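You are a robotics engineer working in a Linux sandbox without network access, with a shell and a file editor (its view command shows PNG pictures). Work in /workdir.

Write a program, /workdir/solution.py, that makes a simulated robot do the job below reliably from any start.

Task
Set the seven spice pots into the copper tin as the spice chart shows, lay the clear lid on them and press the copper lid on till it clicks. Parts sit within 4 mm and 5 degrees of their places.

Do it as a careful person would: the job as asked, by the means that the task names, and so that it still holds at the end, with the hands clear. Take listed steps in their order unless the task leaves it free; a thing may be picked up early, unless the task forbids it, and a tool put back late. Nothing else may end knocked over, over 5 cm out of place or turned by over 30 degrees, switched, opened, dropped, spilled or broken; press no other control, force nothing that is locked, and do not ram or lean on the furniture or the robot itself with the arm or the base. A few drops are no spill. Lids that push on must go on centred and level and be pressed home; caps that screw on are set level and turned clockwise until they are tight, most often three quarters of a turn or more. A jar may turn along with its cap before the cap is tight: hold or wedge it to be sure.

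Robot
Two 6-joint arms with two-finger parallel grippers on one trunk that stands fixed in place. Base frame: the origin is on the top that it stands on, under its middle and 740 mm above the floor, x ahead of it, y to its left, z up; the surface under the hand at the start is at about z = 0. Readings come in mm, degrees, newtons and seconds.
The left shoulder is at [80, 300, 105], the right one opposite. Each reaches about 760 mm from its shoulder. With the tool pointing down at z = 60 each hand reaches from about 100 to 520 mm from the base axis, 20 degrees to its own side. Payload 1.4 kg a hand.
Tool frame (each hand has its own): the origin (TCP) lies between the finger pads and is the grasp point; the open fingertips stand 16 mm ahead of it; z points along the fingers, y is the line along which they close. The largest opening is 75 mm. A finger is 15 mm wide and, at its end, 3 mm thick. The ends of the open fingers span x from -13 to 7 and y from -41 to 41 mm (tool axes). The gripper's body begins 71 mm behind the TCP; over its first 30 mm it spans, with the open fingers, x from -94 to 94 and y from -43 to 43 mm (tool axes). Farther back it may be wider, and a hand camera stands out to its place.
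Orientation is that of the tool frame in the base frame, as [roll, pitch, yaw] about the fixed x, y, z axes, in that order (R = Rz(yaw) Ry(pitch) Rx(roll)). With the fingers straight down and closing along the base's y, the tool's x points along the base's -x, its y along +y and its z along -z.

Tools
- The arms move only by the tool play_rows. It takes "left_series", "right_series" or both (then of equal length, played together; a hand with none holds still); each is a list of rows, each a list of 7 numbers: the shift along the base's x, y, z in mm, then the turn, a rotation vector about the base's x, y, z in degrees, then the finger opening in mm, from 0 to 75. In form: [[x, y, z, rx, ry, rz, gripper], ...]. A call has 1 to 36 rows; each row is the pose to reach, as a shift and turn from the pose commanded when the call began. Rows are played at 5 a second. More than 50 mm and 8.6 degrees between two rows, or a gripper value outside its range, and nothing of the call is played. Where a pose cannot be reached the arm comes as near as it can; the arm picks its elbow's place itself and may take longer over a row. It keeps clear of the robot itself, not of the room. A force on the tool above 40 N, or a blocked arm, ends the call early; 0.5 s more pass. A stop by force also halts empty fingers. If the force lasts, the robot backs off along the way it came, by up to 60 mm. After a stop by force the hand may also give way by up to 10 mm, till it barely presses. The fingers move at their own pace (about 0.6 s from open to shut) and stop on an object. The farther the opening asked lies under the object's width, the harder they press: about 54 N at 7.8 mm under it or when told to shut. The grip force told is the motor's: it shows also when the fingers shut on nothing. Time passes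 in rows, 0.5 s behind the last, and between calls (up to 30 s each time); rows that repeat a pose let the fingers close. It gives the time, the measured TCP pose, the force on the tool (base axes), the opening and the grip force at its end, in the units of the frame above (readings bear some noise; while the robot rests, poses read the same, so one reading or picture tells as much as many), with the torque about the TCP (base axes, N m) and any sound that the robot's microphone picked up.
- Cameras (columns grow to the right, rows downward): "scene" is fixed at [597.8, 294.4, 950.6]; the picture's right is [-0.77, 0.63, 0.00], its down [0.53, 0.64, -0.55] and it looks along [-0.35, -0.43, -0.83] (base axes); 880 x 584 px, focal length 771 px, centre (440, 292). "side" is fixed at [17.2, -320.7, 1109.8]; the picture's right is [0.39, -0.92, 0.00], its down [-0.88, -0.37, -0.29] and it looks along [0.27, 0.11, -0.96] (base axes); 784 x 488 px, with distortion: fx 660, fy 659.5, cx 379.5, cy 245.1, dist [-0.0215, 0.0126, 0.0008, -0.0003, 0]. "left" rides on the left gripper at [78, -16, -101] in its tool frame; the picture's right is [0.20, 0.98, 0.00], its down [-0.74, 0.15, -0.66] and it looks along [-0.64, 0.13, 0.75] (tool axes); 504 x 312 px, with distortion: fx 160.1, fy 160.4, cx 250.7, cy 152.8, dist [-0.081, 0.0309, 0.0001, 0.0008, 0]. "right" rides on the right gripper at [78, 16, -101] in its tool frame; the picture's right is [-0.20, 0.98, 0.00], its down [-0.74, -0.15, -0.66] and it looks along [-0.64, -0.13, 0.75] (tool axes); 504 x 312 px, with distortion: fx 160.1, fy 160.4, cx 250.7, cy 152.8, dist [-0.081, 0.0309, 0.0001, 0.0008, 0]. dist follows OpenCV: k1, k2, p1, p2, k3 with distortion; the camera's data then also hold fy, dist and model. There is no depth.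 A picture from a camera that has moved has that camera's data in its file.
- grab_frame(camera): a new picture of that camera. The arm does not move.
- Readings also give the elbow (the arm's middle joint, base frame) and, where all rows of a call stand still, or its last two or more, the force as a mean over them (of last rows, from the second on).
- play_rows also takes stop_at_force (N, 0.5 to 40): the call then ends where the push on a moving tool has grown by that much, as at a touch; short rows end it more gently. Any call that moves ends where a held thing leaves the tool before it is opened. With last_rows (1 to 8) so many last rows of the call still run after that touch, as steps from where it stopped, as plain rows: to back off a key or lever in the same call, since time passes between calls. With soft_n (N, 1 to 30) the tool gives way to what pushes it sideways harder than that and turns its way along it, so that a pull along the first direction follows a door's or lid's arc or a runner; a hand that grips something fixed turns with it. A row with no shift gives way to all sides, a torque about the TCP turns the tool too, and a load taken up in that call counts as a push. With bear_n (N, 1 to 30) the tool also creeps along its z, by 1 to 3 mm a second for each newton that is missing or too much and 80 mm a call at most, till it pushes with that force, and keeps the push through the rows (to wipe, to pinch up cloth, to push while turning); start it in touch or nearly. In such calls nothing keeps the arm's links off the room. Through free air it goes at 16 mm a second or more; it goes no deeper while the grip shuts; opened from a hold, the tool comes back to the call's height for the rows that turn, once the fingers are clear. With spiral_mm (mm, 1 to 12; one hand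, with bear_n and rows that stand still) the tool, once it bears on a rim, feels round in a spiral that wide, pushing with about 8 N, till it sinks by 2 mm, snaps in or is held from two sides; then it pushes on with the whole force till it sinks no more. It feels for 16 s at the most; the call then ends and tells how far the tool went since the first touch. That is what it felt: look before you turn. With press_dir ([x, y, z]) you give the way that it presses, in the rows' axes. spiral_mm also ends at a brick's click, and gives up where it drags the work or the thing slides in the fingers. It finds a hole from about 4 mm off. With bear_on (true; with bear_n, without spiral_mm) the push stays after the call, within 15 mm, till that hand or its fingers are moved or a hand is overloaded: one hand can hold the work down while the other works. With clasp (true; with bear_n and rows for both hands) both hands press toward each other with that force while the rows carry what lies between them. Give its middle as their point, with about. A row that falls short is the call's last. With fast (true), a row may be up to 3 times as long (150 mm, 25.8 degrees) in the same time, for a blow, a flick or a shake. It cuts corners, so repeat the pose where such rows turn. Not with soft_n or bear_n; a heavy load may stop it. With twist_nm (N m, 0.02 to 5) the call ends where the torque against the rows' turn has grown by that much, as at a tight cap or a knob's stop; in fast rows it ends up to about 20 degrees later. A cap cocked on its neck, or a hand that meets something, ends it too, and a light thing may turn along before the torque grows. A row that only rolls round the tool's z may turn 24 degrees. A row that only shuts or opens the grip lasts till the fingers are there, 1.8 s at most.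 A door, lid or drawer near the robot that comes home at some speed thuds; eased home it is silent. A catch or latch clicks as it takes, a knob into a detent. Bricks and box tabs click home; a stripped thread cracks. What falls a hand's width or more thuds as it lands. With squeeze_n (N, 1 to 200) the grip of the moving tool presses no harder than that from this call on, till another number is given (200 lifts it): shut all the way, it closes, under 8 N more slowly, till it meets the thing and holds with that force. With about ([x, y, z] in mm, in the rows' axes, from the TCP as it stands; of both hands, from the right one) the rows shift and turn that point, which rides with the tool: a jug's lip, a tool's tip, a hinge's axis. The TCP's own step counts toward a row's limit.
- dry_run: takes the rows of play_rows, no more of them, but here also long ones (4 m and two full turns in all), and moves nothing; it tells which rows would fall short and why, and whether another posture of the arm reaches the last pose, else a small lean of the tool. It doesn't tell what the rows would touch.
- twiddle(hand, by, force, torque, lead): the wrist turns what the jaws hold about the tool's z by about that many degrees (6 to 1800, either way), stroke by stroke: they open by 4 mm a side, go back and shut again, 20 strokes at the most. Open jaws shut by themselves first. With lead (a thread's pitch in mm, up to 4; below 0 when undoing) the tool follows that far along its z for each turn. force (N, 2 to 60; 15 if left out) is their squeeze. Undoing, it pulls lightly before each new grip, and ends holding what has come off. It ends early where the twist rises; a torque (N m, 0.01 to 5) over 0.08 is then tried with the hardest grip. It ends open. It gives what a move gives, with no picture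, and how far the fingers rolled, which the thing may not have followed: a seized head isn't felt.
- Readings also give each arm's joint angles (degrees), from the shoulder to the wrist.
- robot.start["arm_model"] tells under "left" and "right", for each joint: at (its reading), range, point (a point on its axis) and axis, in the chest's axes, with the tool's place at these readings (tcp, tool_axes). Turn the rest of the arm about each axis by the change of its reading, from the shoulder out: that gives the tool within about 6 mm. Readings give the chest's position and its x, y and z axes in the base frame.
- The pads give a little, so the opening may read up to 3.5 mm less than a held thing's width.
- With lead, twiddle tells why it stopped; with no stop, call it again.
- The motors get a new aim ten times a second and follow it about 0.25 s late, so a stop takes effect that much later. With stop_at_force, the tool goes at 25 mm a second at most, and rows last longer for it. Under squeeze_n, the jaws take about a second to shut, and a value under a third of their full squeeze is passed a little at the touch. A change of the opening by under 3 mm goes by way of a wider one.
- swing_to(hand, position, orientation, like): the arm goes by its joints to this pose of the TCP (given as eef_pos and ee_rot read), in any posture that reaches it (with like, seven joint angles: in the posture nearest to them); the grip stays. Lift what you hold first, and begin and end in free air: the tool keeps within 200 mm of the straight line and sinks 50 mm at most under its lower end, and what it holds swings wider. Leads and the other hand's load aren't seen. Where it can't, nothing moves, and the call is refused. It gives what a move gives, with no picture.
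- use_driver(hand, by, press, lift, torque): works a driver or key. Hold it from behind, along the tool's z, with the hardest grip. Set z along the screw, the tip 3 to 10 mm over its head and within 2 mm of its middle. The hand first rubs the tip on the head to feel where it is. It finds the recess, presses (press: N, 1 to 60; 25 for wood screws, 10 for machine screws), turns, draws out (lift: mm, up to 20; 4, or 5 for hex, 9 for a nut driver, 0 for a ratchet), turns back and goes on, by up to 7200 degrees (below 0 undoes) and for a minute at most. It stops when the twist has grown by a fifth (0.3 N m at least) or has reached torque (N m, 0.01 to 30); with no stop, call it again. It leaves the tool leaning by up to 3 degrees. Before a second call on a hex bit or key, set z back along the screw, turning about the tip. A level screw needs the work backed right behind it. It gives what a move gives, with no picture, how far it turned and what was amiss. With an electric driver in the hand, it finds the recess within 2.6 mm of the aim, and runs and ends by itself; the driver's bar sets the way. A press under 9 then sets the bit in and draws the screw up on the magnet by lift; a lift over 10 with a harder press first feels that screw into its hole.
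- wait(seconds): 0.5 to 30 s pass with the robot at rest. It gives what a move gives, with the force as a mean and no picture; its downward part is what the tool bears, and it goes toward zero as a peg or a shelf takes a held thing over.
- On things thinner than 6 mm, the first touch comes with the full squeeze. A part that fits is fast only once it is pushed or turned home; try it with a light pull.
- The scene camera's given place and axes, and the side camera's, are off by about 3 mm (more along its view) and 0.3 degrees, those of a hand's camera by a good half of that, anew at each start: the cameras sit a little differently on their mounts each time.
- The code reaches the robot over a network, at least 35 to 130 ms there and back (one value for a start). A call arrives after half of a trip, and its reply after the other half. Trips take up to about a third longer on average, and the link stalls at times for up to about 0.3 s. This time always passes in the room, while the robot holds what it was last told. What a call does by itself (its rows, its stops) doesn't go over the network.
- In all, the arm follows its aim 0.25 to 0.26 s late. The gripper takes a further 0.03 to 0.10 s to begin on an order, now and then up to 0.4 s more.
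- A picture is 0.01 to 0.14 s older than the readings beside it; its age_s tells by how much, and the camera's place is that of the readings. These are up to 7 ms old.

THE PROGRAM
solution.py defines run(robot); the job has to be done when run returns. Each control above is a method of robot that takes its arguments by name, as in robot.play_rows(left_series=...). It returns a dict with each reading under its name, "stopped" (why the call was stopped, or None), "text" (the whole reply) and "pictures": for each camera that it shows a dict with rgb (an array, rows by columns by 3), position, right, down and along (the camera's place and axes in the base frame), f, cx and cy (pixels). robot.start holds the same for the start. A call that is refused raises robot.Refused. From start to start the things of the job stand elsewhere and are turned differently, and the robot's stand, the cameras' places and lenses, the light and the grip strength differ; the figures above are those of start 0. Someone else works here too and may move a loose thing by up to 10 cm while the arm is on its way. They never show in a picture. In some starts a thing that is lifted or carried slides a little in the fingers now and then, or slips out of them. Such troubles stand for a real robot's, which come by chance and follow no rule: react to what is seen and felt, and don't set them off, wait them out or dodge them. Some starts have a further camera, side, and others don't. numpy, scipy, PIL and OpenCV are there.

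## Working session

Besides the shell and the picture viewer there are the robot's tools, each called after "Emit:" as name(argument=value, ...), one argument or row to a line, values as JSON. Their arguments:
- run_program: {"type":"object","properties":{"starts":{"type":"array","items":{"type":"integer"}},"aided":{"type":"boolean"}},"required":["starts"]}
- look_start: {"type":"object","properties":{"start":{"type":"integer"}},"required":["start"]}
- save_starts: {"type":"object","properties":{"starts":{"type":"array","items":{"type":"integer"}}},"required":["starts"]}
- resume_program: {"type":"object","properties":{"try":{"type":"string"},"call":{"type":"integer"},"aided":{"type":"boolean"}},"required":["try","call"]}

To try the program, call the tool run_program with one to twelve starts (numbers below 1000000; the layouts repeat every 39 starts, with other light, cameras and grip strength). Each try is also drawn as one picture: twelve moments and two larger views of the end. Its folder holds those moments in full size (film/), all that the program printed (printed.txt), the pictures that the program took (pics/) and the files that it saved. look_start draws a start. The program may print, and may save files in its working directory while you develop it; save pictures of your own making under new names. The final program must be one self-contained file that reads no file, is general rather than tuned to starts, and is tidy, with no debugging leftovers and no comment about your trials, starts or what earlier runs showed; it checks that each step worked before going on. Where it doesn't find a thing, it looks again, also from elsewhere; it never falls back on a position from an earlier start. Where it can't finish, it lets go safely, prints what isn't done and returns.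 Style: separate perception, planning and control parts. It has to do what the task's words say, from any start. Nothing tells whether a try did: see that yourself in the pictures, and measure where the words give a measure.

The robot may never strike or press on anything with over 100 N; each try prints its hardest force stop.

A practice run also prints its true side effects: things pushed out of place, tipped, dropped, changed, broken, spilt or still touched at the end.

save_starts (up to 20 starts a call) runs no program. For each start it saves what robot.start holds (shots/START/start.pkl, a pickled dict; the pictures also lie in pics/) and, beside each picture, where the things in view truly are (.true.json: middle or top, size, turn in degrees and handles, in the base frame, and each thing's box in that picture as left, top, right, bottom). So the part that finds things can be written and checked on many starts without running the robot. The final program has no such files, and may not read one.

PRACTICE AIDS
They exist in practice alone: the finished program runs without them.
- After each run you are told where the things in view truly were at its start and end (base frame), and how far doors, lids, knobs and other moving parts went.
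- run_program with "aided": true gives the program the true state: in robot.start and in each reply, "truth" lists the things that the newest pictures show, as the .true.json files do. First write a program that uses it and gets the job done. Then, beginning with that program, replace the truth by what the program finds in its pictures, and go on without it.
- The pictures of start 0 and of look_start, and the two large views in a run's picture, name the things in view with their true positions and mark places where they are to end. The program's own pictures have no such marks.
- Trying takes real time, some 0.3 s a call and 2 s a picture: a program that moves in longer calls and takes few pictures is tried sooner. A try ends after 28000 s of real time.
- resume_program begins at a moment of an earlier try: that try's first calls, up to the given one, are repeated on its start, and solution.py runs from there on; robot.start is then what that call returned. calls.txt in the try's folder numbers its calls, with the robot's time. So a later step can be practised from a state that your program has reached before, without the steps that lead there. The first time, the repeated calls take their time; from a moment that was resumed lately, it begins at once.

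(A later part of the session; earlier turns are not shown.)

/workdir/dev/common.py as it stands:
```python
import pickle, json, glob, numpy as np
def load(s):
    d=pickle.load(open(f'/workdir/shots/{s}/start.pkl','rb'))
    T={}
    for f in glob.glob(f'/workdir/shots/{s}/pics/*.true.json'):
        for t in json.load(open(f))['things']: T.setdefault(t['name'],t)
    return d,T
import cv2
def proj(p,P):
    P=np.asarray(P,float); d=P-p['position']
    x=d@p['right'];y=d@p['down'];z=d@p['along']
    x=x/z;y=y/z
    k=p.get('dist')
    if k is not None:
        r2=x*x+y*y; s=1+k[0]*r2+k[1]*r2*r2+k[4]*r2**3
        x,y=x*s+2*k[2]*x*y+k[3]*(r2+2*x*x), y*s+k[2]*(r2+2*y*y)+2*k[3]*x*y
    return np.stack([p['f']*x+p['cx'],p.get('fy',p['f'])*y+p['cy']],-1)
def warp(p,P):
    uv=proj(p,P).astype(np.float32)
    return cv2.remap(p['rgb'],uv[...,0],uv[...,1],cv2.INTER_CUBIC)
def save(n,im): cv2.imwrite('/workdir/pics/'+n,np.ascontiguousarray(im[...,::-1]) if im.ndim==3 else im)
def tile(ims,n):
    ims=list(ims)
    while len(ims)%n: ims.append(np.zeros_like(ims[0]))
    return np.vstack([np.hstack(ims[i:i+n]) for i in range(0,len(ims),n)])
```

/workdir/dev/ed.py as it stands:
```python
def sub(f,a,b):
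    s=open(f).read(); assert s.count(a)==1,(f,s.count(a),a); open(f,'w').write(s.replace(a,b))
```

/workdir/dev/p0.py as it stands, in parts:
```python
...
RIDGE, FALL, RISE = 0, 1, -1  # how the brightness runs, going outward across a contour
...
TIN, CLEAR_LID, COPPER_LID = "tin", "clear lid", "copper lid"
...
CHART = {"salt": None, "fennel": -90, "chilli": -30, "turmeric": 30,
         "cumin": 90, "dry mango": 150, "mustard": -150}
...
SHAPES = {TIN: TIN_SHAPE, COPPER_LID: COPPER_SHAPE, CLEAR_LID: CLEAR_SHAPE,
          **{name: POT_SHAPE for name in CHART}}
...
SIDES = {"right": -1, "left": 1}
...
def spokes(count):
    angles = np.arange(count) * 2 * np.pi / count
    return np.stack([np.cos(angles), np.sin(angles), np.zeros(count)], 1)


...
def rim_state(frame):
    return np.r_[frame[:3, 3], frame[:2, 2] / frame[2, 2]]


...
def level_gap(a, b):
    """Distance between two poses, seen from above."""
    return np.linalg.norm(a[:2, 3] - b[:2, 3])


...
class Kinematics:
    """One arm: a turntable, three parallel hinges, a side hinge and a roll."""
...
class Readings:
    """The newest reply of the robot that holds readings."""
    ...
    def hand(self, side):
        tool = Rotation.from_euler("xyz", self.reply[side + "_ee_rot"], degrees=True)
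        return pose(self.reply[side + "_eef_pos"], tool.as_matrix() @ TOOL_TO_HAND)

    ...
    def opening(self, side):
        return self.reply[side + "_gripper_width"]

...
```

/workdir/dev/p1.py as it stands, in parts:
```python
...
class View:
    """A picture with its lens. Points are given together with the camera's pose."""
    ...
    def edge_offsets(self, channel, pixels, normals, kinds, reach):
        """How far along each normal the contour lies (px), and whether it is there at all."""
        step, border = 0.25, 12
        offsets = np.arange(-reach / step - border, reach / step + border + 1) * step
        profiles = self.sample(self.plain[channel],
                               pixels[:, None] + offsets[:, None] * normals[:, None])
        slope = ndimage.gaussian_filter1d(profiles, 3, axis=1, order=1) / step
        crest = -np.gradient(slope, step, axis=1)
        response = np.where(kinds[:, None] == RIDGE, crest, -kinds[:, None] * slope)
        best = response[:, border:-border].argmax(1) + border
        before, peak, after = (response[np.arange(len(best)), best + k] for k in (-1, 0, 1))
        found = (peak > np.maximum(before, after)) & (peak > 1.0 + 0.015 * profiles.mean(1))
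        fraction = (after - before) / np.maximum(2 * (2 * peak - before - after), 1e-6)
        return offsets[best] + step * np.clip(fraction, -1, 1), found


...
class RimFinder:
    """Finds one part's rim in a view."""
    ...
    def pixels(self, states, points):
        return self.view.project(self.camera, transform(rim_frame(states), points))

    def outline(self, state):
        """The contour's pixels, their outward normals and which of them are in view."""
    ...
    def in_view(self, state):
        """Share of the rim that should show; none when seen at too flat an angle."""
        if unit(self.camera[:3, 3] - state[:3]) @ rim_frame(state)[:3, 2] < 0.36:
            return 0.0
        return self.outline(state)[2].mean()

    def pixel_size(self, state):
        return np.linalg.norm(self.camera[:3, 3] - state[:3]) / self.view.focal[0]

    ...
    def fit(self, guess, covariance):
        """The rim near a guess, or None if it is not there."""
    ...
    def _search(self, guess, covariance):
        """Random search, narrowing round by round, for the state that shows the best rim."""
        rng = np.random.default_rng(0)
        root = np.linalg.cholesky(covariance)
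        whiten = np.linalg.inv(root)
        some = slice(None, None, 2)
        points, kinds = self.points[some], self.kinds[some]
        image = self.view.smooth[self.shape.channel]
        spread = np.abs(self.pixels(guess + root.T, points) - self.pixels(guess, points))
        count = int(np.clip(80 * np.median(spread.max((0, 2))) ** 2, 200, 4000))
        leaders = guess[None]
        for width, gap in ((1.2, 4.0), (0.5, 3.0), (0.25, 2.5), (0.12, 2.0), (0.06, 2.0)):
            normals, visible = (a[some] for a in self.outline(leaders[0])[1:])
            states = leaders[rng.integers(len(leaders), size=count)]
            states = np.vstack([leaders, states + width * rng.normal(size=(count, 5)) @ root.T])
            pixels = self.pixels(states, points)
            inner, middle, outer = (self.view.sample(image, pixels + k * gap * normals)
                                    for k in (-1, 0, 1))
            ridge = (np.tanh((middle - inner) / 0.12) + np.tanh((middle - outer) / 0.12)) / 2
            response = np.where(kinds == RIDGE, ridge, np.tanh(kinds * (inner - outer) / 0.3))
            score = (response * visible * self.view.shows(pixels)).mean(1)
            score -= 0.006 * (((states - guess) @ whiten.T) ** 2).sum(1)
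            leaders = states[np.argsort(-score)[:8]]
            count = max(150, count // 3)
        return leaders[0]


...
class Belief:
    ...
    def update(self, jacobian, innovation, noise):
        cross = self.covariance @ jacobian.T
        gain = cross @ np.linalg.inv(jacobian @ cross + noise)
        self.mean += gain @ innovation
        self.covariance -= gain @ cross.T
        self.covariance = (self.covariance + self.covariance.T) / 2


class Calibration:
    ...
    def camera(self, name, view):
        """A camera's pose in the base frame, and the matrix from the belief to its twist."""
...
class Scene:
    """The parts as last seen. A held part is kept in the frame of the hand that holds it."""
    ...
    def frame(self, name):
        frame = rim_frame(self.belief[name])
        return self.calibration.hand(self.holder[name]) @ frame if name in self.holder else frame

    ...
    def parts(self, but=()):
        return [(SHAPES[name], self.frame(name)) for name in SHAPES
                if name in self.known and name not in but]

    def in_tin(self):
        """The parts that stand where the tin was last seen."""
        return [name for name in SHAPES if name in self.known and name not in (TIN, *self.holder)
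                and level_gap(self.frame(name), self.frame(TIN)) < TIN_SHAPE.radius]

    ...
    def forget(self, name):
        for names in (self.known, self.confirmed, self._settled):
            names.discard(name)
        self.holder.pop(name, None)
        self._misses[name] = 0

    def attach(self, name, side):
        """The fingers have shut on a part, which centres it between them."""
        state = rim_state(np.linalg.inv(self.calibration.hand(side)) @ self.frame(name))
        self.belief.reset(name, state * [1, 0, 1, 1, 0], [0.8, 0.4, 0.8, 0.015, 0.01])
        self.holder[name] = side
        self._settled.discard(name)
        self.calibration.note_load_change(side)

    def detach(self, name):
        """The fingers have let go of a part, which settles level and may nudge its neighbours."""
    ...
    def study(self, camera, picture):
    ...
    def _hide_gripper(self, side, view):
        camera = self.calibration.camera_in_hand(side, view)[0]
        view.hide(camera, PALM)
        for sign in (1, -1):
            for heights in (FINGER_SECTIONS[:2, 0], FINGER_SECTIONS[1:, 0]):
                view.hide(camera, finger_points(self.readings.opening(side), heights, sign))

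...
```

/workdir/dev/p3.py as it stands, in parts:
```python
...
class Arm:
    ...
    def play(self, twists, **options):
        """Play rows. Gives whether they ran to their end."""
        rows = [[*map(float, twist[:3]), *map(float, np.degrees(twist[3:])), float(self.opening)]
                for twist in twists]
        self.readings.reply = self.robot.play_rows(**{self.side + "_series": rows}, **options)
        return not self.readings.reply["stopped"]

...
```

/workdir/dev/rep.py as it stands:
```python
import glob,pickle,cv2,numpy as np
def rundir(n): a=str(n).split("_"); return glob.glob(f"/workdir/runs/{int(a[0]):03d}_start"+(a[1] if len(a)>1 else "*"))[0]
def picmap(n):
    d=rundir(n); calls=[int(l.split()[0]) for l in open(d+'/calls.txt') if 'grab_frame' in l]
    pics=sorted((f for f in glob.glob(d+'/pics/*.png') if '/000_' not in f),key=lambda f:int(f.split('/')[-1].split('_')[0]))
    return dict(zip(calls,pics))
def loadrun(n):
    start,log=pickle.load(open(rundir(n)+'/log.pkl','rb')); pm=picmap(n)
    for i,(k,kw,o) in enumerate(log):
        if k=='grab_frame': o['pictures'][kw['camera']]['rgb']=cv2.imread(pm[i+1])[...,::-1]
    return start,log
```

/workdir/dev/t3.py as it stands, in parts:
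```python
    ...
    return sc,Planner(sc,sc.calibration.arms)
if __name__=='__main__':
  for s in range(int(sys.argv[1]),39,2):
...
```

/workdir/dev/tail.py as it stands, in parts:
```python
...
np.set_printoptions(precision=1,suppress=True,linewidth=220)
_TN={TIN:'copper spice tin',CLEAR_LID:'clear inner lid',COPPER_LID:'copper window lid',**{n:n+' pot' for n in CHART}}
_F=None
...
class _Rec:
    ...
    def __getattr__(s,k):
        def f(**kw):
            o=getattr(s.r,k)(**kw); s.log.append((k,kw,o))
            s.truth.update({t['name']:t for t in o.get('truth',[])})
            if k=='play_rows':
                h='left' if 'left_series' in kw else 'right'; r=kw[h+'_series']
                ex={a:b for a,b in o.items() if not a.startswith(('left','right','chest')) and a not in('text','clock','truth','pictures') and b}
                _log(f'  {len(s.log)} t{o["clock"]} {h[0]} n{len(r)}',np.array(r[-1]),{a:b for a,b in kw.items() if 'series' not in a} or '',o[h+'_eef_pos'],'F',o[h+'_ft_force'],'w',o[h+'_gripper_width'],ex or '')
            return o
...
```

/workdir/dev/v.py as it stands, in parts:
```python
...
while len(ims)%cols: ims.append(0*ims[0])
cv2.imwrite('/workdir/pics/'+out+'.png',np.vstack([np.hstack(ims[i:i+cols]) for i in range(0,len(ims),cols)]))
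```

```bash
cd /workdir/dev; awk '/PLAN salt/,0' ../runs/012_start10/log.txt | sed "s/'stop_at_force'/saf/" | cut -c1-170 | head -42; echo; awk '/PLAN mustard/,0' ../runs/012_start5/log.txt | sed "s/'stop_at_force'/saf/" | cut -c1-330 | head -14
```

```text
PLAN salt [ 111.4 -108.    39.5    4.4    1.2] right cost 0.0 lean 10 open 74 q [ 68. -11. 132.  57.  95.  62.] 
  27 t49.0 l n21 [124.4 317.2  17.4  -1.   -8.9 106.4  75. ]  [245.8, 461.7, 155.8] F [-1.7, -0.6, -1.2] w 75.0 
  28 t53.3 r n18 [-123.9  347.1  -48.8    1.2    2.5   46.    73.6]  [115.0, -104.4, 97.9] F [0.4, 1.5, 0.2] w 75.0 
  29 look right cop,fen,mus,tin 
  30 look right cop,fen,mus LOST {'salt'} 
  31 look scene chi,cle,cop,cum,dry,fen,mus,sal,tur NEW salt [ 110.8 -108.    40.8    5.1    0.5] 
PLAN salt [ 110.8 -108.    40.8    5.1    0.5] right cost 0.0 lean 10 open 74 q [ 68. -12. 133.  58.  95.  67.] 
  32 t56.8 r n5 [ 1.3 -0.1  2.3  0.2  1.  -6.7 73.6]  [117.9, -104.8, 100.8] F [0.3, 1.8, 0.8] w 75.0 
  33 look right fen,mus,tin LOST {'salt'} 
  34 look right fen,mus,tin 
  35 look scene chi,cle,cop,cum,dry,fen,mus,tur 
  36 look side chi,cle,cop,cum,dry,fen,mus,tin,tur 
  37 t61.6 r n10 [208.5  -8.9  30.2  -1.3   4.1  35.7  73.6]  [325.8, -115.0, 130.7] F [-2.7, -1.1, -1.3] w 75.0 
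  38 look right cle,cop,cum,mus,tin,tur 
  39 t64.4 r n8 [-140.5   81.4    1.8    0.3    0.    30.8   73.6]  [185.8, -32.8, 131.3] F [-0.4, -0.5, 0.5] w 75.0 
  40 look right cum,fen,mus,tin 
  41 t67.6 r n10 [241.  -11.1   0.9   9.5  -8.1 -30.2  73.6]  [425.7, -42.6, 133.4] F [-3.2, -1.4, -0.9] w 75.0 
  42 look right chi,cle,cum,tin,tur 
  43 t71.7 r n14 [ -68.1 -367.8   -3.4   -2.7   13.1  -54.1   73.6]  [357.2, -412.5, 129.4] F [-2.8, 0.6, -0.6] w 75.0 
  44 look right cop,cum 
  45 look scene chi,cle,cum,dry,fen,mus,sal,tin,tur NEW salt [ 110.3 -108.8   42.6    4.2    1.9] 
PLAN salt [ 110.3 -108.8   42.6    4.2    1.9] right cost 0.0 lean 10 open 74 q [ 69. -11. 131.  58.  96.  63.] 
  46 t76.8 r n14 [-242.3  307.3  -29.4   -0.7   -5.1   24.7   73.6]  [115.0, -103.1, 99.9] F [0.5, 1.4, 0.4] w 75.0 
  47 look right cop,fen,mus,sal 
  48 t78.5 r n4 [  0.6  -2.6 -32.    1.2   1.6  -0.8  73.6]  [116.6, -109.0, 69.7] F [0.3, 0.2, 0.9] w 75.0 
  49 look right fen,sal 
  50 t79.7 r n2 [-1.2  2.9 -2.   0.1  0.3  0.2 73.6]  [116.0, -105.4, 67.0] F [-0.3, 0.4, -0.4] w 75.0 
  51 t81.6 r n6 [ -3.5  -0.2 -21.6  -0.    0.2  -0.   73.6] {saf: 18.0} [112.2, -105.2, 45.6] F [-0.1, 0.5, 0.2] w 75.0 
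  52 t82.8 r n2 [0. 0. 0. 0. 0. 0. 0.]  [112.2, -104.9, 45.2] F [0.5, 0.7, 1.4] w 54.2 
  53 t85.0 r n8 [ 0.6 -0.4 63.8 -0.  -0.   0.   0. ]  [112.6, -104.6, 107.9] F [0.1, 0.6, -1.6] w 54.2 
  54 look right cop,fen,sal,tin  held [ 0.2 -0.  -5.3  9.9  0.1] off [-172.9 -108.8   52.9] tilt 6.4 ERR [-3.9 -0.1  5.1] ttilt 0
  55 t88.3 r n12 [172.  109.2   2.5  -1.8  -5.7 -47.8   0. ]  [283.0, 5.3, 112.2] F [-1.6, -2.0, -1.7] w 54.2 
  56 look right chi,cum,sal,tin,tur  held [ 0.2 -0.2 -5.3 10.2 -0. ] off [-3.4  1.5 57.3] tilt 0.7 ERR [-3.5  2.7  3.3] ttilt 6
  57 t90.1 r n4 [ 3.3 -1.4 -9.4 -0.6 -0.3 -0.5  0. ] {saf: 18.0} [285.0, 4.4, 102.6] F [0.0, 1.2, 0.7] w 54.2 
  58 look right chi,cum,sal,tin,tur  held [ 0.1 -0.3 -5.   9.8 -0.1] off [-1.7  0.7 48.6] tilt 0.3 ERR [-3.6  3.7  3.6] ttilt 6
  59 t91.4 r n2 [ 1.3 -0.6 -0.5  0.1  0.2 -0.   0. ]  [286.9, 2.6, 102.1] F [-1.0, -0.2, -0.3] w 54.2 
  60 t92.4 r n2 [-0.2  0.9 -0.1  0.1  0.1  0.2  0. ]  [286.5, 3.1, 102.0] F [-2.2, -2.1, -2.1] w 54.2 
  61 t93.7 r n3 [ 0.1  0.6 -8.   0.2  0.1  0.3  0. ] {saf: 18.0} [287.7, 4.5, 93.0] F [-1.4, -3.4, -1.2] w 54.2 
  62 look right chi,cum,tin,tur  held [ 0.1 -0.3 -5.   9.8 -0.1] off [ 0.9  0.5 38.7] tilt 0.0 ERR [-4.1  2.5  3.7] ttilt 6
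  63 t95.0 r n2 [-0.7 -0.4  1.1 -0.   0.  -0.1  0. ]  [287.1, 3.9, 93.7] F [0.1, -0.4, -1.6] w 54.2 
  64 t96.6 r n5 [ -0.4   0.3 -19.4   0.1  -0.1  -0.1   0. ] {saf: 18.0} [286.5, 3.5, 75.5] F [0.3, 0.2, 0.6] w 54.2 
  65 look right chi,tin,tur  held [ 0.1 -0.3 -5.   9.8 -0.1] off [-0.1 -0.5 21.3] tilt 0.0 ERR [-3.1  3.5  3.3] ttilt 6

PLAN mustard [ 184.1 -271.4   46.1    0.1    0.3] right cost 3.0 lean 28 open 74 q [  -7.  -27.  142.   75.   64. -112.] 
  245 t326.9 r n23 [  26.9 -209.    -0.6   18.3  -22.9  106.    73.6]  [269.5, -269.4, 102.0] F [-1.4, 1.7, -1.6] w 74.5 {'stops so far': 1}
  246 t328.4 r n4 [-82.3 -12.1   0.    0.    0.   -0.   73.6]  [185.1, -280.3, 102.6] F [1.3, -0.5, 0.4] w 74.5 {'stops so far': 1}
  247 look right mus 
  248 t329.9 r n4 [ -0.9  -0.9 -32.4  -0.2   0.5   0.3  73.6]  [183.7, -281.5, 69.7] F [-0.6, 0.4, 0.6] w 74.5 {'stops so far': 1}
  249 look right mus 
  250 t331.2 r n6 [  0.1   0.3 -21.1   0.   -0.   -0.   73.6] {saf: 18.0} [185.2, -281.4, 60.6] F [-0.1, -0.2, 1.1] w 74.5 {'stops so far': 1}
  251 t331.9 r n2 [-1.1  0.1 -9.6 -0.   0.1 -0.1 73.6]  [185.1, -281.4, 60.6] F [-0.7, -0.2, 0.0] w 74.5 {'stops so far': 1}
  252 t332.7 r n2 [-1.1  0.1 -9.6 -0.   0.1 -0.1 73.6]  [185.1, -281.4, 60.5] F [-0.2, 0.6, 0.1] w 74.5 {'stops so far': 1}
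  253 t333.5 r n2 [-1.1  0.1 -9.5 -0.   0.1 -0.1 73.6]  [185.1, -281.4, 60.5] F [-0.5, -1.0, -0.2] w 74.5 {'stops so far': 1}
  254 t334.3 r n2 [-1.1  0.1 -9.5 -0.   0.1 -0.1 73.6]  [185.1, -281.4, 60.5] F [-0.3, 0.1, 0.6] w 74.5 {'stops so far': 1}
SETBACK the fingers did not get down to it
PLAN mustard [ 184.  -271.5   46.2    0.2    0.3] right cost 3.6 lean 28 open 74 q [ 33. -46. 150.  63. 115.  60.] 
  255 t335.8 r n3 [ 0.4 -0.1 39.8 -0.   0.   0.  73.6]  [185.0, -281.5, 102.2] F [0.6, -0.1, -0.2] w 74.5 {'stops so far': 1}
```

```bash
cd /workdir/dev; awk '/PLAN salt/,0' ../runs/012_start10/log.txt | grep -E "look|LETGO" | sed -n 21,32p | cut -c1-150; cat > v2.py <<'E'
import sys
from rep import *
ims=[]
for a in sys.argv[3:]:
    r,n=a.split(':'); im=cv2.imread(picmap(r)[int(n)])[60:190,187:317]; im=cv2.resize(im,None,fx=2.6,fy=2.6,interpolation=cv2.INTER_CUBIC); cv2.putText(im,a,(5,15),0,0.5,(0,255,255),1); ims.append(im)
cols=int(sys.argv[2])
while len(ims)%cols: ims.append(0*ims[0])
cv2.imwrite('/workdir/pics/'+sys.argv[1]+'.png',np.vstack([np.hstack(ims[i:i+cols]) for i in range(0,len(ims),cols)]))
E
for s in 13 5; do awk '/PLAN salt/,/LETGO salt/' ../runs/012_start$s/log.txt | grep -E "look|SETB|stopped" | cut -c1-150; done;  python3 v2.py a2 4 12_10:29 12_10:47 12_10:49 12_10:54 12_10:62 12_10:65 11:31 11:81
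```

```text
  72 look right chi,cum,mus,tin,tur 
  73 look right chi,cum,mus,sal,tin,tur 
LETGO salt sal[ 6.2 -5.3 -0.2] tin [279.8   5.5  56.3]
  75 look right chi,cum,mus,sal,tin,tur 
  77 look right chi,cum,tin,tur 
  78 look right chi,cum,tin,tur 
  81 look right chi,cum,mus,sal,tin,tur 
  83 look right chi,cum,tin,tur 
  84 look right chi,cum,tin,tur 
  87 look right chi,cum,tin,tur 
  88 look right chi,cum,tin,tur 
  89 look scene cle,cop,cum,dry,fen,mus 
  27 look right chi,sal 
  29 look right chi,sal 
  33 look right chi,sal  held [-0.7 -0.1 -6.5 10.6 -0.1] off [ 174.2 -200.3   53. ] tilt 0.4 ERR [ 1.1 -0.2 -2. ] ttilt 0
  35 look right chi,cop,cum,sal,tin  held [ 1.  -0.6 -6.2 13.6 -0.8] off [-1.2 -2.7 56.8] tilt 3.0 ERR [ 1.  -0.3 -2.2] ttilt 1
  37 look right chi,cop,cum,sal,tin  held [ 2.2 -0.8 -8.1 12.6 -0.4] off [ 2.6 -1.4 46.7] tilt 1.0 ERR [ 1.8 -0.6 -3.3] ttilt 3
  41 look right chi,cop,cum,sal,tin  held [ 2.4 -0.9 -8.6 12.7 -0.5] off [ 0.1  0.5 40.1] tilt 0.2 ERR [ 2.1 -1.4 -3.9] ttilt 3
  43 look right chi,cum,sal,tin  held [ 2.3 -1.  -8.5 12.8 -0.7] off [-1.3 -0.7 21.3] tilt 0.5 ERR [ 1.7 -0.6 -3.7] ttilt 3
  46 look right chi,cum,sal,tin  held [ 2.3 -1.  -8.5 12.9 -0.8] off [-0.1  0.2  4.2] tilt 0.3 ERR [ 2.  -0.7 -3.8] ttilt 3
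  51 look right chi,cop,cum,tin 
  52 look right chi,cop,cum,tin 
  28 look right cop,fen,mus,sal 
  30 look right cop,fen,mus,sal 
  34 look right cop,fen,mus,sal  held [-0.4 -0.3 -4.5 10.8 -0.1] off [  -1.  -150.9   53.6] tilt 0.7 ERR [ 1.  -0.7 -1.4] ttilt 0
  35 t58.4 r n9 [ -1.  158.3   4.    0.1  -0.1  24.5   0. ]  [286.9, -92.3, 112.0] F [-0.3, -0.4, 0.8] w 0.0 {'stopped': 'stopped in row 9 (right hand
SETBACK it slipped out of the fingers
  36 look scene chi,cle,cop,cum,dry,mus 
  37 look side cle,cum,dry,fen,mus,tin,tur 
  39 look right chi,cle,tin,tur 
  41 look right chi,cum,dry,sal,tin NEW salt [ 285.6 -139.5   47.8    2.4   -1.5] 
  44 look right chi,fen,mus,tin 
  45 look right chi,fen,mus,tin 
  46 look scene chi,cle,cop,cum,dry,fen,mus,tur 
  47 look side chi,cle,cum,dry,fen,mus,tin,tur 
  49 look right chi,cle,tin,tur 
  51 look right chi,cum,dry,sal,tin NEW salt [ 285.6 -139.6   48.1    2.7   -1.5] 
  54 look right chi,fen,mus,tin 
  55 look right chi,fen,mus,tin 
  56 look scene chi,cle,cop,cum,dry,mus,tur 
  57 look side chi,cle,cum,dry,fen,mus,tin,tur 
  59 look right chi,cle,tin,tur 
  61 look right chi,cum,dry,sal,tin NEW salt [ 286.5 -140.3   47.3    2.    -3.1] 
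  64 look right chi,fen,mus,sal,tin 
  66 look right chi,fen,sal,tin 
  72 look right chi,fen,mus,sal,tin  held [ 0.4  0.  -4.5  9.9  0.1] off [ -4.2 -38.5  52.2] tilt 5.0 ERR [ 1.1  0.9 -0.8] ttilt 0
  74 look right chi,fen,mus,sal,tin  held [ 0.3 -0.  -4.5  9.8 -0. ] off [-0.   1.7 58.2] tilt 0.6 ERR [ 0.1  0.8 -1.8] ttilt 5
  76 look right chi,fen,mus,sal,tin  held [ 0.3 -0.1 -4.6  9.8 -0.1] off [-0.8  0.1 49.3] tilt 0.4 ERR [ 0.1  1.  -1.7] ttilt 5
  80 look right chi,fen,mus,sal,tin  held [ 0.4 -0.8 -1.5  4.   0.3] off [-1.1 -1.  43.7] tilt 5.9 ERR [-0.3 -0.7  1.8] ttilt 5
  84 look right chi,fen,mus,sal,tin  held [ 0.6 -1.3 -5.5 10.4 -0.3] off [ 0.8  0.4 15.1] tilt 6.5 ERR [-1.   0.3 -1.8] ttilt 1
  88 look right chi,sal,tin  held [-0.1 -1.1 -1.6  4.8 -0.8] off [-0.9  1.5 10.4] tilt 5.7 ERR [ 0.1 -0.   1.5] ttilt 5
  96 look right chi,cum,fen,mus,sal,tin 
```

View /workdir/pics/a2.png

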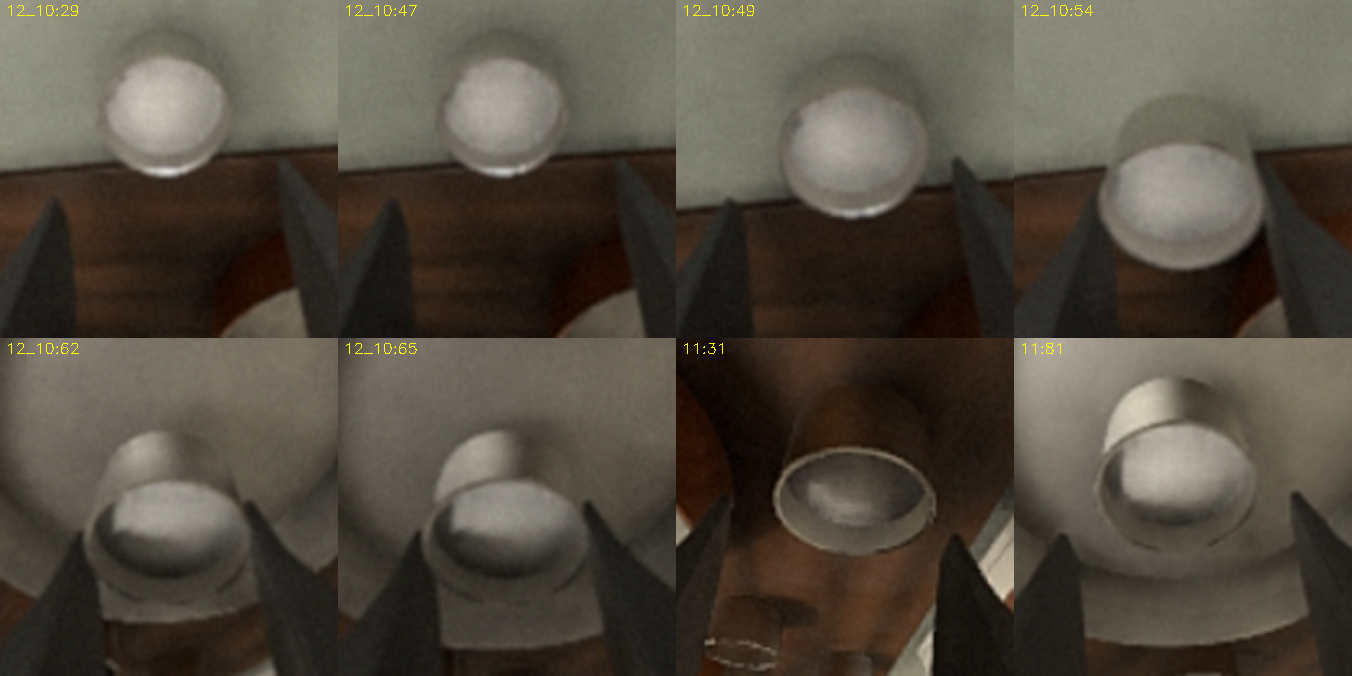

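```bash
cd /workdir/dev; cat > t4.py <<'E'
# event replay of a run through the current Scene
import sys,types,time
from rep import *
import os
exec(open('p0.py').read()+open(os.environ.get('P1','p1.py')).read())
np.set_printoptions(precision=1,suppress=True,linewidth=200)
TN={TIN:'copper spice tin',CLEAR_LID:'clear inner lid',COPPER_LID:'copper window lid',**{n:n+' pot' for n in CHART}}
def centre(sc,n):
    f=sc.frame(n); s=SHAPES[n]; return f[:3,3]+f[:3,2]*(s.knob-s.height)/2
def replay(run,cb,upto=9999):
    d,log=loadrun(run); rd=Readings(d); sc=Scene(types.SimpleNamespace(start=d),rd,{s:Kinematics(d,s) for s in SIDES})
    T={t['name']:t for t in d.get('truth',[])}
    for c in sc.fixed_cameras: sc.study(c,d['pictures'][c])
    shut={'left':False,'right':False}
    for i,(k,kw,o) in enumerate(log[:upto]):
        T.update({t['name']:t for t in o.get('truth',[])})
        if k=='play_rows':
            h='left' if 'left_series' in kw else 'right'; g=kw[h+'_series'][-1][6]; held=[n for n in sc.holder if sc.holder[n]==h]
            if g>0 and held:
                sc.detach(held[0])
                if held[0]==CLEAR_LID and CLEAR_LID in sc.in_tin(): sc.covered|=set(CHART)
            rd.reply=o
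            if g==0 and held and rd.opening(h)<10: sc.forget(held[0])
            if g==0 and not shut[h] and rd.opening(h)>10 and sc.known-{TIN}:
                n=min(sc.known-{TIN},key=lambda n:level_gap(sc.frame(n),sc.calibration.hand(h)))
                if level_gap(sc.frame(n),sc.calibration.hand(h))<25: sc.attach(n,h)
                else: print('no part at grasp',i+1)
            shut[h]=g==0
        elif k=='grab_frame':
            c=kw['camera']; seen=sc.study(c,o['pictures'][c]); cb(i+1,c,sc,seen,T,o['pictures'][c])
    return sc
if __name__=='__main__':
    out=[]
    for run in sys.argv[2:]:
        def cb(i,c,sc,seen,T,pic):
            if c not in SIDES or i<24 or TIN not in sc.known: return
            v=View(pic); sc._hide_gripper(c,v); cam=sc.calibration.camera(c,v)[0]
            for n in CHART:
                t=T.get(TN[n])
                if n in sc.covered or not t or t['tilt']>0: continue
                if n in sc.holder:
                    if t['tilt']>0: continue
                    st=rim_state(sc.frame(n)); bl=[]
                else:
                    st=np.r_[np.array(t['centre'])-T[TN[TIN]]['centre']+centre(sc,TIN),0,0]
                    if n in sc.known and np.abs(st-sc.belief[n])[:2].max()<8: st=sc.belief[n]
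                    bl=sc.parts(but=[n])
                st[2]=t['centre'][2]+18; st[3:]=0
                f=RimFinder(v,cam,n,bl)
                if f.pixel_size(st)<1.4 and f.in_view(st)>0.7: out.append((run,i,n,n in sc.holder,st,cam,[([k for k in SHAPES if SHAPES[k] is s][0],fr) for s,fr in bl],v.free.astype(np.uint8),pic))
        replay(run,cb)
    pickle.dump(out,open(sys.argv[1],'wb')); print(len(out))
E
export OMP_NUM_THREADS=1; (timeout 200 python3 t4.py s1.pkl 11 12_10 & timeout 200 python3 t4.py s2.pkl 12_13 12_5; wait)
cat > t5.py <<'E'
from t4 import *
S=pickle.load(open('s1.pkl','rb'))+pickle.load(open('s2.pkl','rb'))
def ev(tag):
    R={}
    for run,i,n,held,st,cam,bl,free,pic in S:
        if n!='salt' and i%2: continue
        v=View(pic); v.free=free.astype(np.float32); f=RimFinder(v,cam,n,[(SHAPES[k],fr) for k,fr in bl])
        s=f.fit(st,np.diag([3.5,3.5,1.5,.012,.012])**2)
        R.setdefault((n=='salt',st[2]>48),[]).append(None if s is None else np.r_[(s.measured-st)*[1,1,1,57,57],s.support])
    for k in sorted(R):
        a=np.array([r for r in R[k] if r is not None]); print(tag,'salt' if k[0] else 'rest','tin/held' if k[1] else 'outside ',f'{len(a)}/{len(R[k])} z {a[:,2].mean():.2f}+-{a[:,2].std():.2f} tilt {np.sqrt((a[:,3:5]**2).sum(1).mean()):.2f} xy {np.sqrt((a[:,:2]**2).sum(1).mean()):.2f} sup {a[:,5].mean():.2f} p10 {np.percentile(a[:,5],10):.2f}')
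if __name__=='__main__': ev('')
E
time timeout 200 python3 t5.py
```

```text
161
150
 rest outside  43/43 z -0.33+-0.88 tilt 1.05 xy 0.81 sup 0.96 p10 0.86
 rest tin/held 41/41 z -0.59+-0.42 tilt 0.75 xy 0.67 sup 0.94 p10 0.86
 salt outside  7/13 z -0.20+-0.75 tilt 1.37 xy 0.76 sup 0.85 p10 0.78
 salt tin/held 96/120 z -0.45+-2.39 tilt 2.42 xy 2.44 sup 0.70 p10 0.59
real	0m4.176s
user	0m3.982s
sys	0m0.192s
```

```bash
cd /workdir/dev; cp p1.py q1.py; cat > x.py <<'E'
from ed import sub
sub('q1.py',"response = np.where(kinds[:, None] == RIDGE, crest, -kinds[:, None] * slope)","response = np.where(kinds[:, None] == RIDGE, np.hypot(np.maximum(crest, -KN*crest), KS * slope), -kinds[:, None] * slope)")
sub('q1.py',"(peak > 1.0 + 0.015 * profiles.mean(1))","(peak > TH*(1.0 + 0.015 * profiles.mean(1)))")
sub('q1.py',"            response = np.where(kinds == RIDGE, ridge,","            ridge = np.maximum(ridge, SS * np.tanh(np.abs(inner - outer) / 0.2)) if SS else ridge\n            response = np.where(kinds == RIDGE, ridge,")
E
python3 x.py; cat > t6.py <<'E'
import t4,t5
for KS,KN,TH,SS in [(0,0,1,0),(.5,0,1,0),(.7,0,1,0),(.9,0,1,0),(1.1,0,1,0),(.8,1,1,0),(.8,0,.7,0),(.8,0,1,.4),(.8,1,.7,.4)]:
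    t4.KS,t4.KN,t4.TH,t4.SS=KS,KN,TH,SS; t5.ev((KS,KN,TH,SS))
E
P1=q1.py OMP_NUM_THREADS=1 timeout 300 python3 t6.py
```

```text
(0, 0, 1, 0) rest outside  43/43 z -0.33+-0.88 tilt 1.05 xy 0.81 sup 0.96 p10 0.86
(0, 0, 1, 0) rest tin/held 41/41 z -0.59+-0.42 tilt 0.75 xy 0.67 sup 0.94 p10 0.86
(0, 0, 1, 0) salt outside  7/13 z -0.20+-0.75 tilt 1.37 xy 0.76 sup 0.85 p10 0.78
(0, 0, 1, 0) salt tin/held 96/120 z -0.45+-2.39 tilt 2.42 xy 2.44 sup 0.70 p10 0.59
(0.5, 0, 1, 0) rest outside  43/43 z -0.68+-0.75 tilt 1.01 xy 0.99 sup 0.97 p10 0.92
(0.5, 0, 1, 0) rest tin/held 41/41 z -0.76+-0.46 tilt 0.69 xy 0.81 sup 0.94 p10 0.88
(0.5, 0, 1, 0) salt outside  13/13 z 0.46+-1.33 tilt 2.07 xy 1.73 sup 0.76 p10 0.59
(0.5, 0, 1, 0) salt tin/held 108/120 z -0.54+-1.94 tilt 2.39 xy 2.21 sup 0.73 p10 0.60
(0.7, 0, 1, 0) rest outside  43/43 z -1.16+-0.76 tilt 1.01 xy 1.44 sup 0.98 p10 0.94
(0.7, 0, 1, 0) rest tin/held 41/41 z -1.00+-0.68 tilt 0.71 xy 1.08 sup 0.92 p10 0.82
(0.7, 0, 1, 0) salt outside  13/13 z 1.06+-0.77 tilt 1.54 xy 1.63 sup 0.80 p10 0.65
(0.7, 0, 1, 0) salt tin/held 113/120 z -0.31+-1.78 tilt 2.29 xy 1.99 sup 0.75 p10 0.65
(0.9, 0, 1, 0) rest outside  43/43 z -1.97+-1.51 tilt 1.40 xy 2.68 sup 0.92 p10 0.85
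(0.9, 0, 1, 0) rest tin/held 41/41 z -1.55+-1.21 tilt 0.99 xy 1.82 sup 0.86 p10 0.70
(0.9, 0, 1, 0) salt outside  13/13 z 1.81+-1.42 tilt 1.38 xy 2.32 sup 0.80 p10 0.73
(0.9, 0, 1, 0) salt tin/held 115/120 z -0.12+-1.77 tilt 2.07 xy 1.98 sup 0.75 p10 0.64
(1.1, 0, 1, 0) rest outside  36/43 z -2.18+-2.15 tilt 2.01 xy 3.00 sup 0.78 p10 0.65
(1.1, 0, 1, 0) rest tin/held 37/41 z -2.84+-1.97 tilt 1.12 xy 3.04 sup 0.82 p10 0.63
(1.1, 0, 1, 0) salt outside  13/13 z 2.57+-1.84 tilt 1.62 xy 2.82 sup 0.78 p10 0.71
(1.1, 0, 1, 0) salt tin/held 112/120 z -0.14+-2.31 tilt 2.33 xy 2.32 sup 0.74 p10 0.63
(0.8, 1, 1, 0) rest outside  43/43 z -1.54+-0.99 tilt 1.12 xy 1.88 sup 0.93 p10 0.80
(0.8, 1, 1, 0) rest tin/held 41/41 z -1.21+-0.94 tilt 0.96 xy 1.25 sup 0.85 p10 0.73
(0.8, 1, 1, 0) salt outside  13/13 z 1.25+-1.56 tilt 1.04 xy 1.93 sup 0.77 p10 0.62
(0.8, 1, 1, 0) salt tin/held 114/120 z -0.02+-1.51 tilt 2.22 xy 1.66 sup 0.76 p10 0.63
(0.8, 0, 0.7, 0) rest outside  43/43 z -1.46+-0.94 tilt 1.09 xy 1.80 sup 0.97 p10 0.90
(0.8, 0, 0.7, 0) rest tin/held 41/41 z -1.20+-0.91 tilt 0.80 xy 1.35 sup 0.90 p10 0.77
(0.8, 0, 0.7, 0) salt outside  13/13 z 1.55+-1.05 tilt 1.41 xy 1.83 sup 0.82 p10 0.71
(0.8, 0, 0.7, 0) salt tin/held 113/120 z -0.19+-1.71 tilt 2.20 xy 1.94 sup 0.76 p10 0.65
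(0.8, 0, 1, 0.4) rest outside  43/43 z -1.46+-0.94 tilt 1.09 xy 1.81 sup 0.97 p10 0.90
(0.8, 0, 1, 0.4) rest tin/held 41/41 z -1.20+-0.89 tilt 0.80 xy 1.33 sup 0.90 p10 0.77
(0.8, 0, 1, 0.4) salt outside  13/13 z 1.32+-1.12 tilt 1.40 xy 1.97 sup 0.81 p10 0.67
(0.8, 0, 1, 0.4) salt tin/held 114/120 z -0.31+-1.66 tilt 2.14 xy 1.89 sup 0.76 p10 0.65
(0.8, 1, 0.7, 0.4) rest outside  43/43 z -1.56+-1.01 tilt 1.16 xy 1.88 sup 0.93 p10 0.82
(0.8, 1, 0.7, 0.4) rest tin/held 41/41 z -1.20+-0.97 tilt 0.90 xy 1.26 sup 0.85 p10 0.73
(0.8, 1, 0.7, 0.4) salt outside  13/13 z 1.31+-1.54 tilt 1.08 xy 1.88 sup 0.78 p10 0.67
(0.8, 1, 0.7, 0.4) salt tin/held 113/120 z -0.04+-1.46 tilt 2.26 xy 1.60 sup 0.76 p10 0.62
```

```bash
cd /workdir/dev; cat > t6.py <<'E'
import t4
from t5 import *
from common import save,tile
t4.KS,t4.KN,t4.TH,t4.SS=.6,1,.8,.4
ims=[]; L=[s for s in S if s[2]=='salt' and s[4][2]>48 and not s[3]]
for run,i,n,held,st,cam,bl,free,pic in L[::len(L)//11][:12]:
    v=View(pic); v.free=free.astype(np.float32); f=RimFinder(v,cam,n,[(SHAPES[k],fr) for k,fr in bl]); s=f.fit(st,np.diag([3.5,3.5,1.,.012,.012])**2)
    px=f.outline(s.state if s else st)[0]; c=px.mean(0); k=150/np.ptp(px,axis=0).max()
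    M=np.array([[k,0,105-k*c[0]],[0,k,115-k*c[1]]]); im=cv2.warpAffine(np.ascontiguousarray(pic['rgb']),M,(210,210),flags=cv2.INTER_CUBIC); ims.append(im.copy())
    for p in px: cv2.circle(im,tuple((M@np.r_[p,1]).round().astype(int).tolist()),1,(255,0,0),-1)
    for p in f.pixels(s.state if s else st,spokes(24)*26.4-[0,0,9]): cv2.circle(im,tuple((M@np.r_[p,1]).round().astype(int).tolist()),1,(0,255,0),-1)
    for p in f.pixels(s.state if s else st,spokes(24)*27-[0,0,36]): cv2.circle(im,tuple((M@np.r_[p,1]).round().astype(int).tolist()),1,(0,0,255),-1)
    cv2.putText(im,f'{run}:{i} {s.support if s else 0:.2f}',(2,12),0,.45,(255,255,0)); ims.append(im)
save('a3.png',tile(ims,6))
E
P1=q1.py OMP_NUM_THREADS=1 timeout 300 python3 t6.py
```

```text
(no output)
```

View /workdir/pics/a3.png

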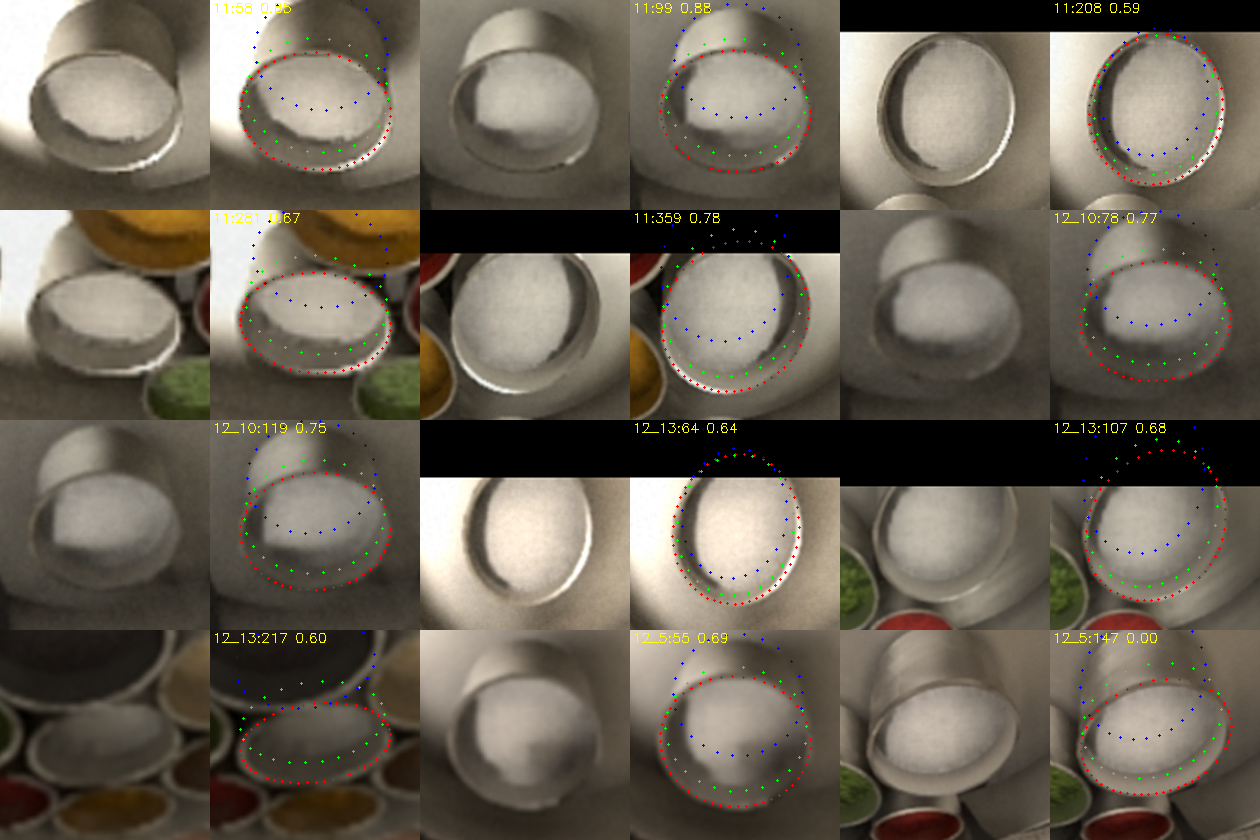

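```bash
cd /workdir/dev; cat > m1.py <<'E'
from rep import *
start,log=pickle.load(open(rundir('12_5')+'/log.pkl','rb'))
print([l for l in log[249][2]['text'].split('\n') if not l.startswith(('left','chest'))]); print([k for k in log[249][2] if k not in start])
start,log=pickle.load(open(rundir('12_13')+'/log.pkl','rb'))
print(log[285][2]['stopped']); print(log[287][2]['text'][:200],log[287][2]['text'][-200:])
E
python3 m1.py; awk '/PLAN mustard/,0' ../runs/012_start5/log.txt | grep -B1 -E "SETBACK|PLAN" | cut -c1-130 | grep -v SETB; sed -n '/^  76 look/,/^  96 look/p' ../runs/012_start5/log.txt | cut -c1-260
```

```text
['clock: 331.2', 'right_eef_pos: [185.2, -281.4, 60.6]', 'right_ee_rot: [-179.5, 26.6, -79.6]', 'right_ft_force: [-0.1, -0.2, 1.1]', 'right_torque: [0.0, -0.02, 0.01]', 'right_gripper_width: 74.5', 'right_gripper_force: 0.0', 'right_joint angles: [-7.0, -29.2, 0.0, 140.5, 76.7, 64.6, -109.2]', 'right_elbow: [-47.8, -286.8, 335.1]', "right hand out of reach, approached as far as the arm can: row 3 (row 3: the arm would meet the robot's body; short by 4.0 mm and 0.0 degrees)", "right joints allow a turn about the tool's z of: [70.0, 0.0]", 'the left forearm leant on something, up to 14 N', 'stops so far: 1']
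['right hand out of reach, approached as far as the arm can', "right joints allow a turn about the tool's z of", 'the left forearm leant on something, up to 14 N', 'stops so far']
stopped in row 11 (right hand): the force on the tool changed by as much as was asked; the commanded pose now lies on the row's line, as far along as the tool got
clock: 389.9
left_eef_pos: [237.2, 447.1, 150.8]
left_ee_rot: [179.7, 6.8, -142.2]
left_ft_force: [0.5, 0.9, 0.8]
left_mean force: [0.09, 0.17, 0.09]
left_torque: [-0.01, 0.02, -0.02]
left_gripper_wid .1, -205.1, 347.0]
right joints allow a turn about the tool's z of: [50.0, -190.0]
chest position: [0.1, -0.1, 105.0]
chest axes: [[1.0, 0.0, 0.0002], [0.0, 1.0, 0.0], [-0.0002, 0.0, 1.0]]
heard: snap
PLAN mustard [ 184.1 -271.4   46.1    0.1    0.3] right cost 3.0 lean 28 open 74 q [  -7.  -27.  142.   75.   64. -112.] 
--
  254 t334.3 r n2 [-1.1  0.1 -9.5 -0.   0.1 -0.1 73.6]  [185.1, -281.4, 60.5] F [-0.3, 0.1, 0.6] w 74.5 {'stops so far': 1}
PLAN mustard [ 184.  -271.5   46.2    0.2    0.3] right cost 3.6 lean 28 open 74 q [ 33. -46. 150.  63. 115.  60.] 
--
  269 t351.1 r n3 [ -0.1  -0.1 -21.    0.   -0.3  -0.1  73.6]  [178.8, -258.1, 78.9] F [0.2, -0.2, 0.5] w 74.5 {'stops so far': 1}
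PLAN mustard [ 184.1 -271.4   46.2    0.1    0.3] right cost 3.3 lean 28 open 74 q [ 33. -46. 150.  63. 115.  60.] 
--
  283 t363.2 r n3 [  1.2   0.3 -23.7   0.3  -0.1  -0.1  73.6]  [176.6, -258.6, 81.7] F [-0.4, 0.3, 0.9] w 74.5 {'stops so far': 1}
PLAN mustard [ 184.2 -271.5   46.2    0.1    0.3] right cost 3.2 lean 28 open 74 q [ 33. -46. 150.  63. 115.  60.] 
--
  297 t375.4 r n3 [  0.1   0.5 -20.8  -0.   -0.3   0.   73.6]  [178.6, -259.4, 78.5] F [-0.5, 1.2, 0.8] w 74.5 {'stops so far': 1}
PLAN mustard [ 184.3 -271.5   46.2    0.1    0.3] right cost 3.1 lean 28 open 74 q [ 33. -46. 150.  63. 115.  60.] 
--
  311 t387.5 r n3 [  0.    1.3 -22.3   0.3  -0.1   0.3  73.6]  [178.4, -260.4, 79.8] F [-1.0, 0.7, 0.9] w 74.5 {'stops so far': 1}
PLAN mustard [ 184.4 -271.5   46.2    0.1    0.3] right cost 3.1 lean 28 open 74 q [ 33. -46. 150.  63. 115.  60.] 
--
  325 t399.6 r n3 [ -0.1   0.6 -21.8   0.2  -0.4  -0.2  73.6]  [178.6, -259.3, 79.2] F [-0.3, 0.5, 0.1] w 74.5 {'stops so far': 1}
  76 look right chi,fen,mus,sal,tin  held [ 0.3 -0.1 -4.6  9.8 -0.1] off [-0.8  0.1 49.3] tilt 0.4 ERR [ 0.1  1.  -1.7] ttilt 5
  77 t121.4 r n2 [ 0.6 -0.1 -1.   0.2 -0.2 -0.2  0. ]  [289.4, -93.3, 103.2] F [1.2, 1.8, 0.0] w 53.9 {'stops so far': 1}
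  78 t122.4 r n2 [ 0.8  0.5  1.4  0.2  0.  -0.2  0. ]  [290.9, -93.2, 104.9] F [-1.0, -0.6, -1.9] w 53.9 {'stops so far': 1}
  79 t123.5 r n3 [-0.5  0.6 -7.9  0.   0.2 -0.1  0. ] {'stop_at_force': 18.0} [289.7, -93.1, 97.5] F [-0.2, -0.2, -0.5] w 53.9 {'stops so far': 1}
  80 look right chi,fen,mus,sal,tin  held [ 0.4 -0.8 -1.5  4.   0.3] off [-1.1 -1.  43.7] tilt 5.9 ERR [-0.3 -0.7  1.8] ttilt 5
  81 t124.7 r n2 [ 1.1  0.3 -3.   4.1  2.   0.2  0. ]  [292.2, -94.0, 94.1] F [2.0, 0.9, 0.1] w 53.9 {'stops so far': 1}
  82 t125.6 r n2 [-0.9  1.1 -0.3  0.9  0.6  0.4  0. ]  [290.7, -92.4, 94.5] F [-0.2, 0.7, -0.8] w 53.9 {'stops so far': 1}
  83 t127.4 r n6 [  0.3  -0.  -20.8   0.2  -0.1   0.2   0. ] {'stop_at_force': 18.0} [292.4, -91.9, 73.0] F [-0.1, 0.8, 0.1] w 53.9 {'stops so far': 1}
  84 look right chi,fen,mus,sal,tin  held [ 0.6 -1.3 -5.5 10.4 -0.3] off [ 0.8  0.4 15.1] tilt 6.5 ERR [-1.   0.3 -1.8] ttilt 1
  85 t128.5 r n2 [-1.   0.6  3.9 -4.6 -2.1 -0.4  0. ]  [290.8, -89.9, 76.8] F [-1.9, -1.4, -0.8] w 53.9 {'stops so far': 1}
  86 t129.5 r n2 [ 0.2 -1.   0.9 -1.2 -0.5 -0.7  0. ]  [290.9, -91.9, 77.1] F [0.9, -0.7, -1.9] w 53.9 {'stops so far': 1}
  87 t131.1 r n5 [  0.1   1.  -15.2  -0.5  -0.3  -0.    0. ] {'stop_at_force': 18.0} [290.0, -90.4, 64.2] F [0.6, 0.2, -0.2] w 53.9 {'stops so far': 1}
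  88 look right chi,sal,tin  held [-0.1 -1.1 -1.6  4.8 -0.8] off [-0.9  1.5 10.4] tilt 5.7 ERR [ 0.1 -0.   1.5] ttilt 5
  89 t132.2 r n2 [ 1.  -1.7 -5.3  3.7  2.4  0.4  0. ]  [292.4, -93.1, 58.1] F [1.2, 0.6, 0.2] w 53.9 {'stops so far': 1}
  90 t133.1 r n2 [-1.   0.5 -0.4  1.2  1.   0.6  0. ]  [291.6, -93.4, 57.5] F [0.6, 0.3, -0.3] w 53.9 {'stops so far': 1}
  91 t134.1 r n2 [-0.3  0.7  0.   0.2  0.3  0.1  0. ]  [291.3, -92.3, 57.1] F [-2.0, -0.9, -1.0] w 53.9 {'stops so far': 1}
  92 t135.3 r n3 [-0.1 -0.2 -5.1 -0.  -0.2 -0.2  0. ] {'stop_at_force': 18.0} [290.4, -91.3, 54.7] F [0.2, -0.2, 8.2] w 53.9 {'stops so far': 1}
  93 t136.4 r n2 [ 0.   0.   0.   0.   0.   0.  60.6]  [290.3, -91.5, 52.9] F [-0.2, -1.0, 1.4] w 60.9 {'stops so far': 1}
  94 t138.2 r n6 [ 0.1 -0.3 22.  -0.  -0.  -0.  60.6]  [290.3, -91.8, 74.1] F [0.8, -0.1, -1.8] w 60.9 {'stops so far': 1}
  95 t139.5 r n4 [ 0.1 -0.4 29.9  0.  -0.  -0.  75. ]  [288.9, -91.1, 102.1] F [0.4, 0.1, -1.7] w 74.9 {'stops so far': 1}
  96 look right chi,cum,fen,mus,sal,tin 
```

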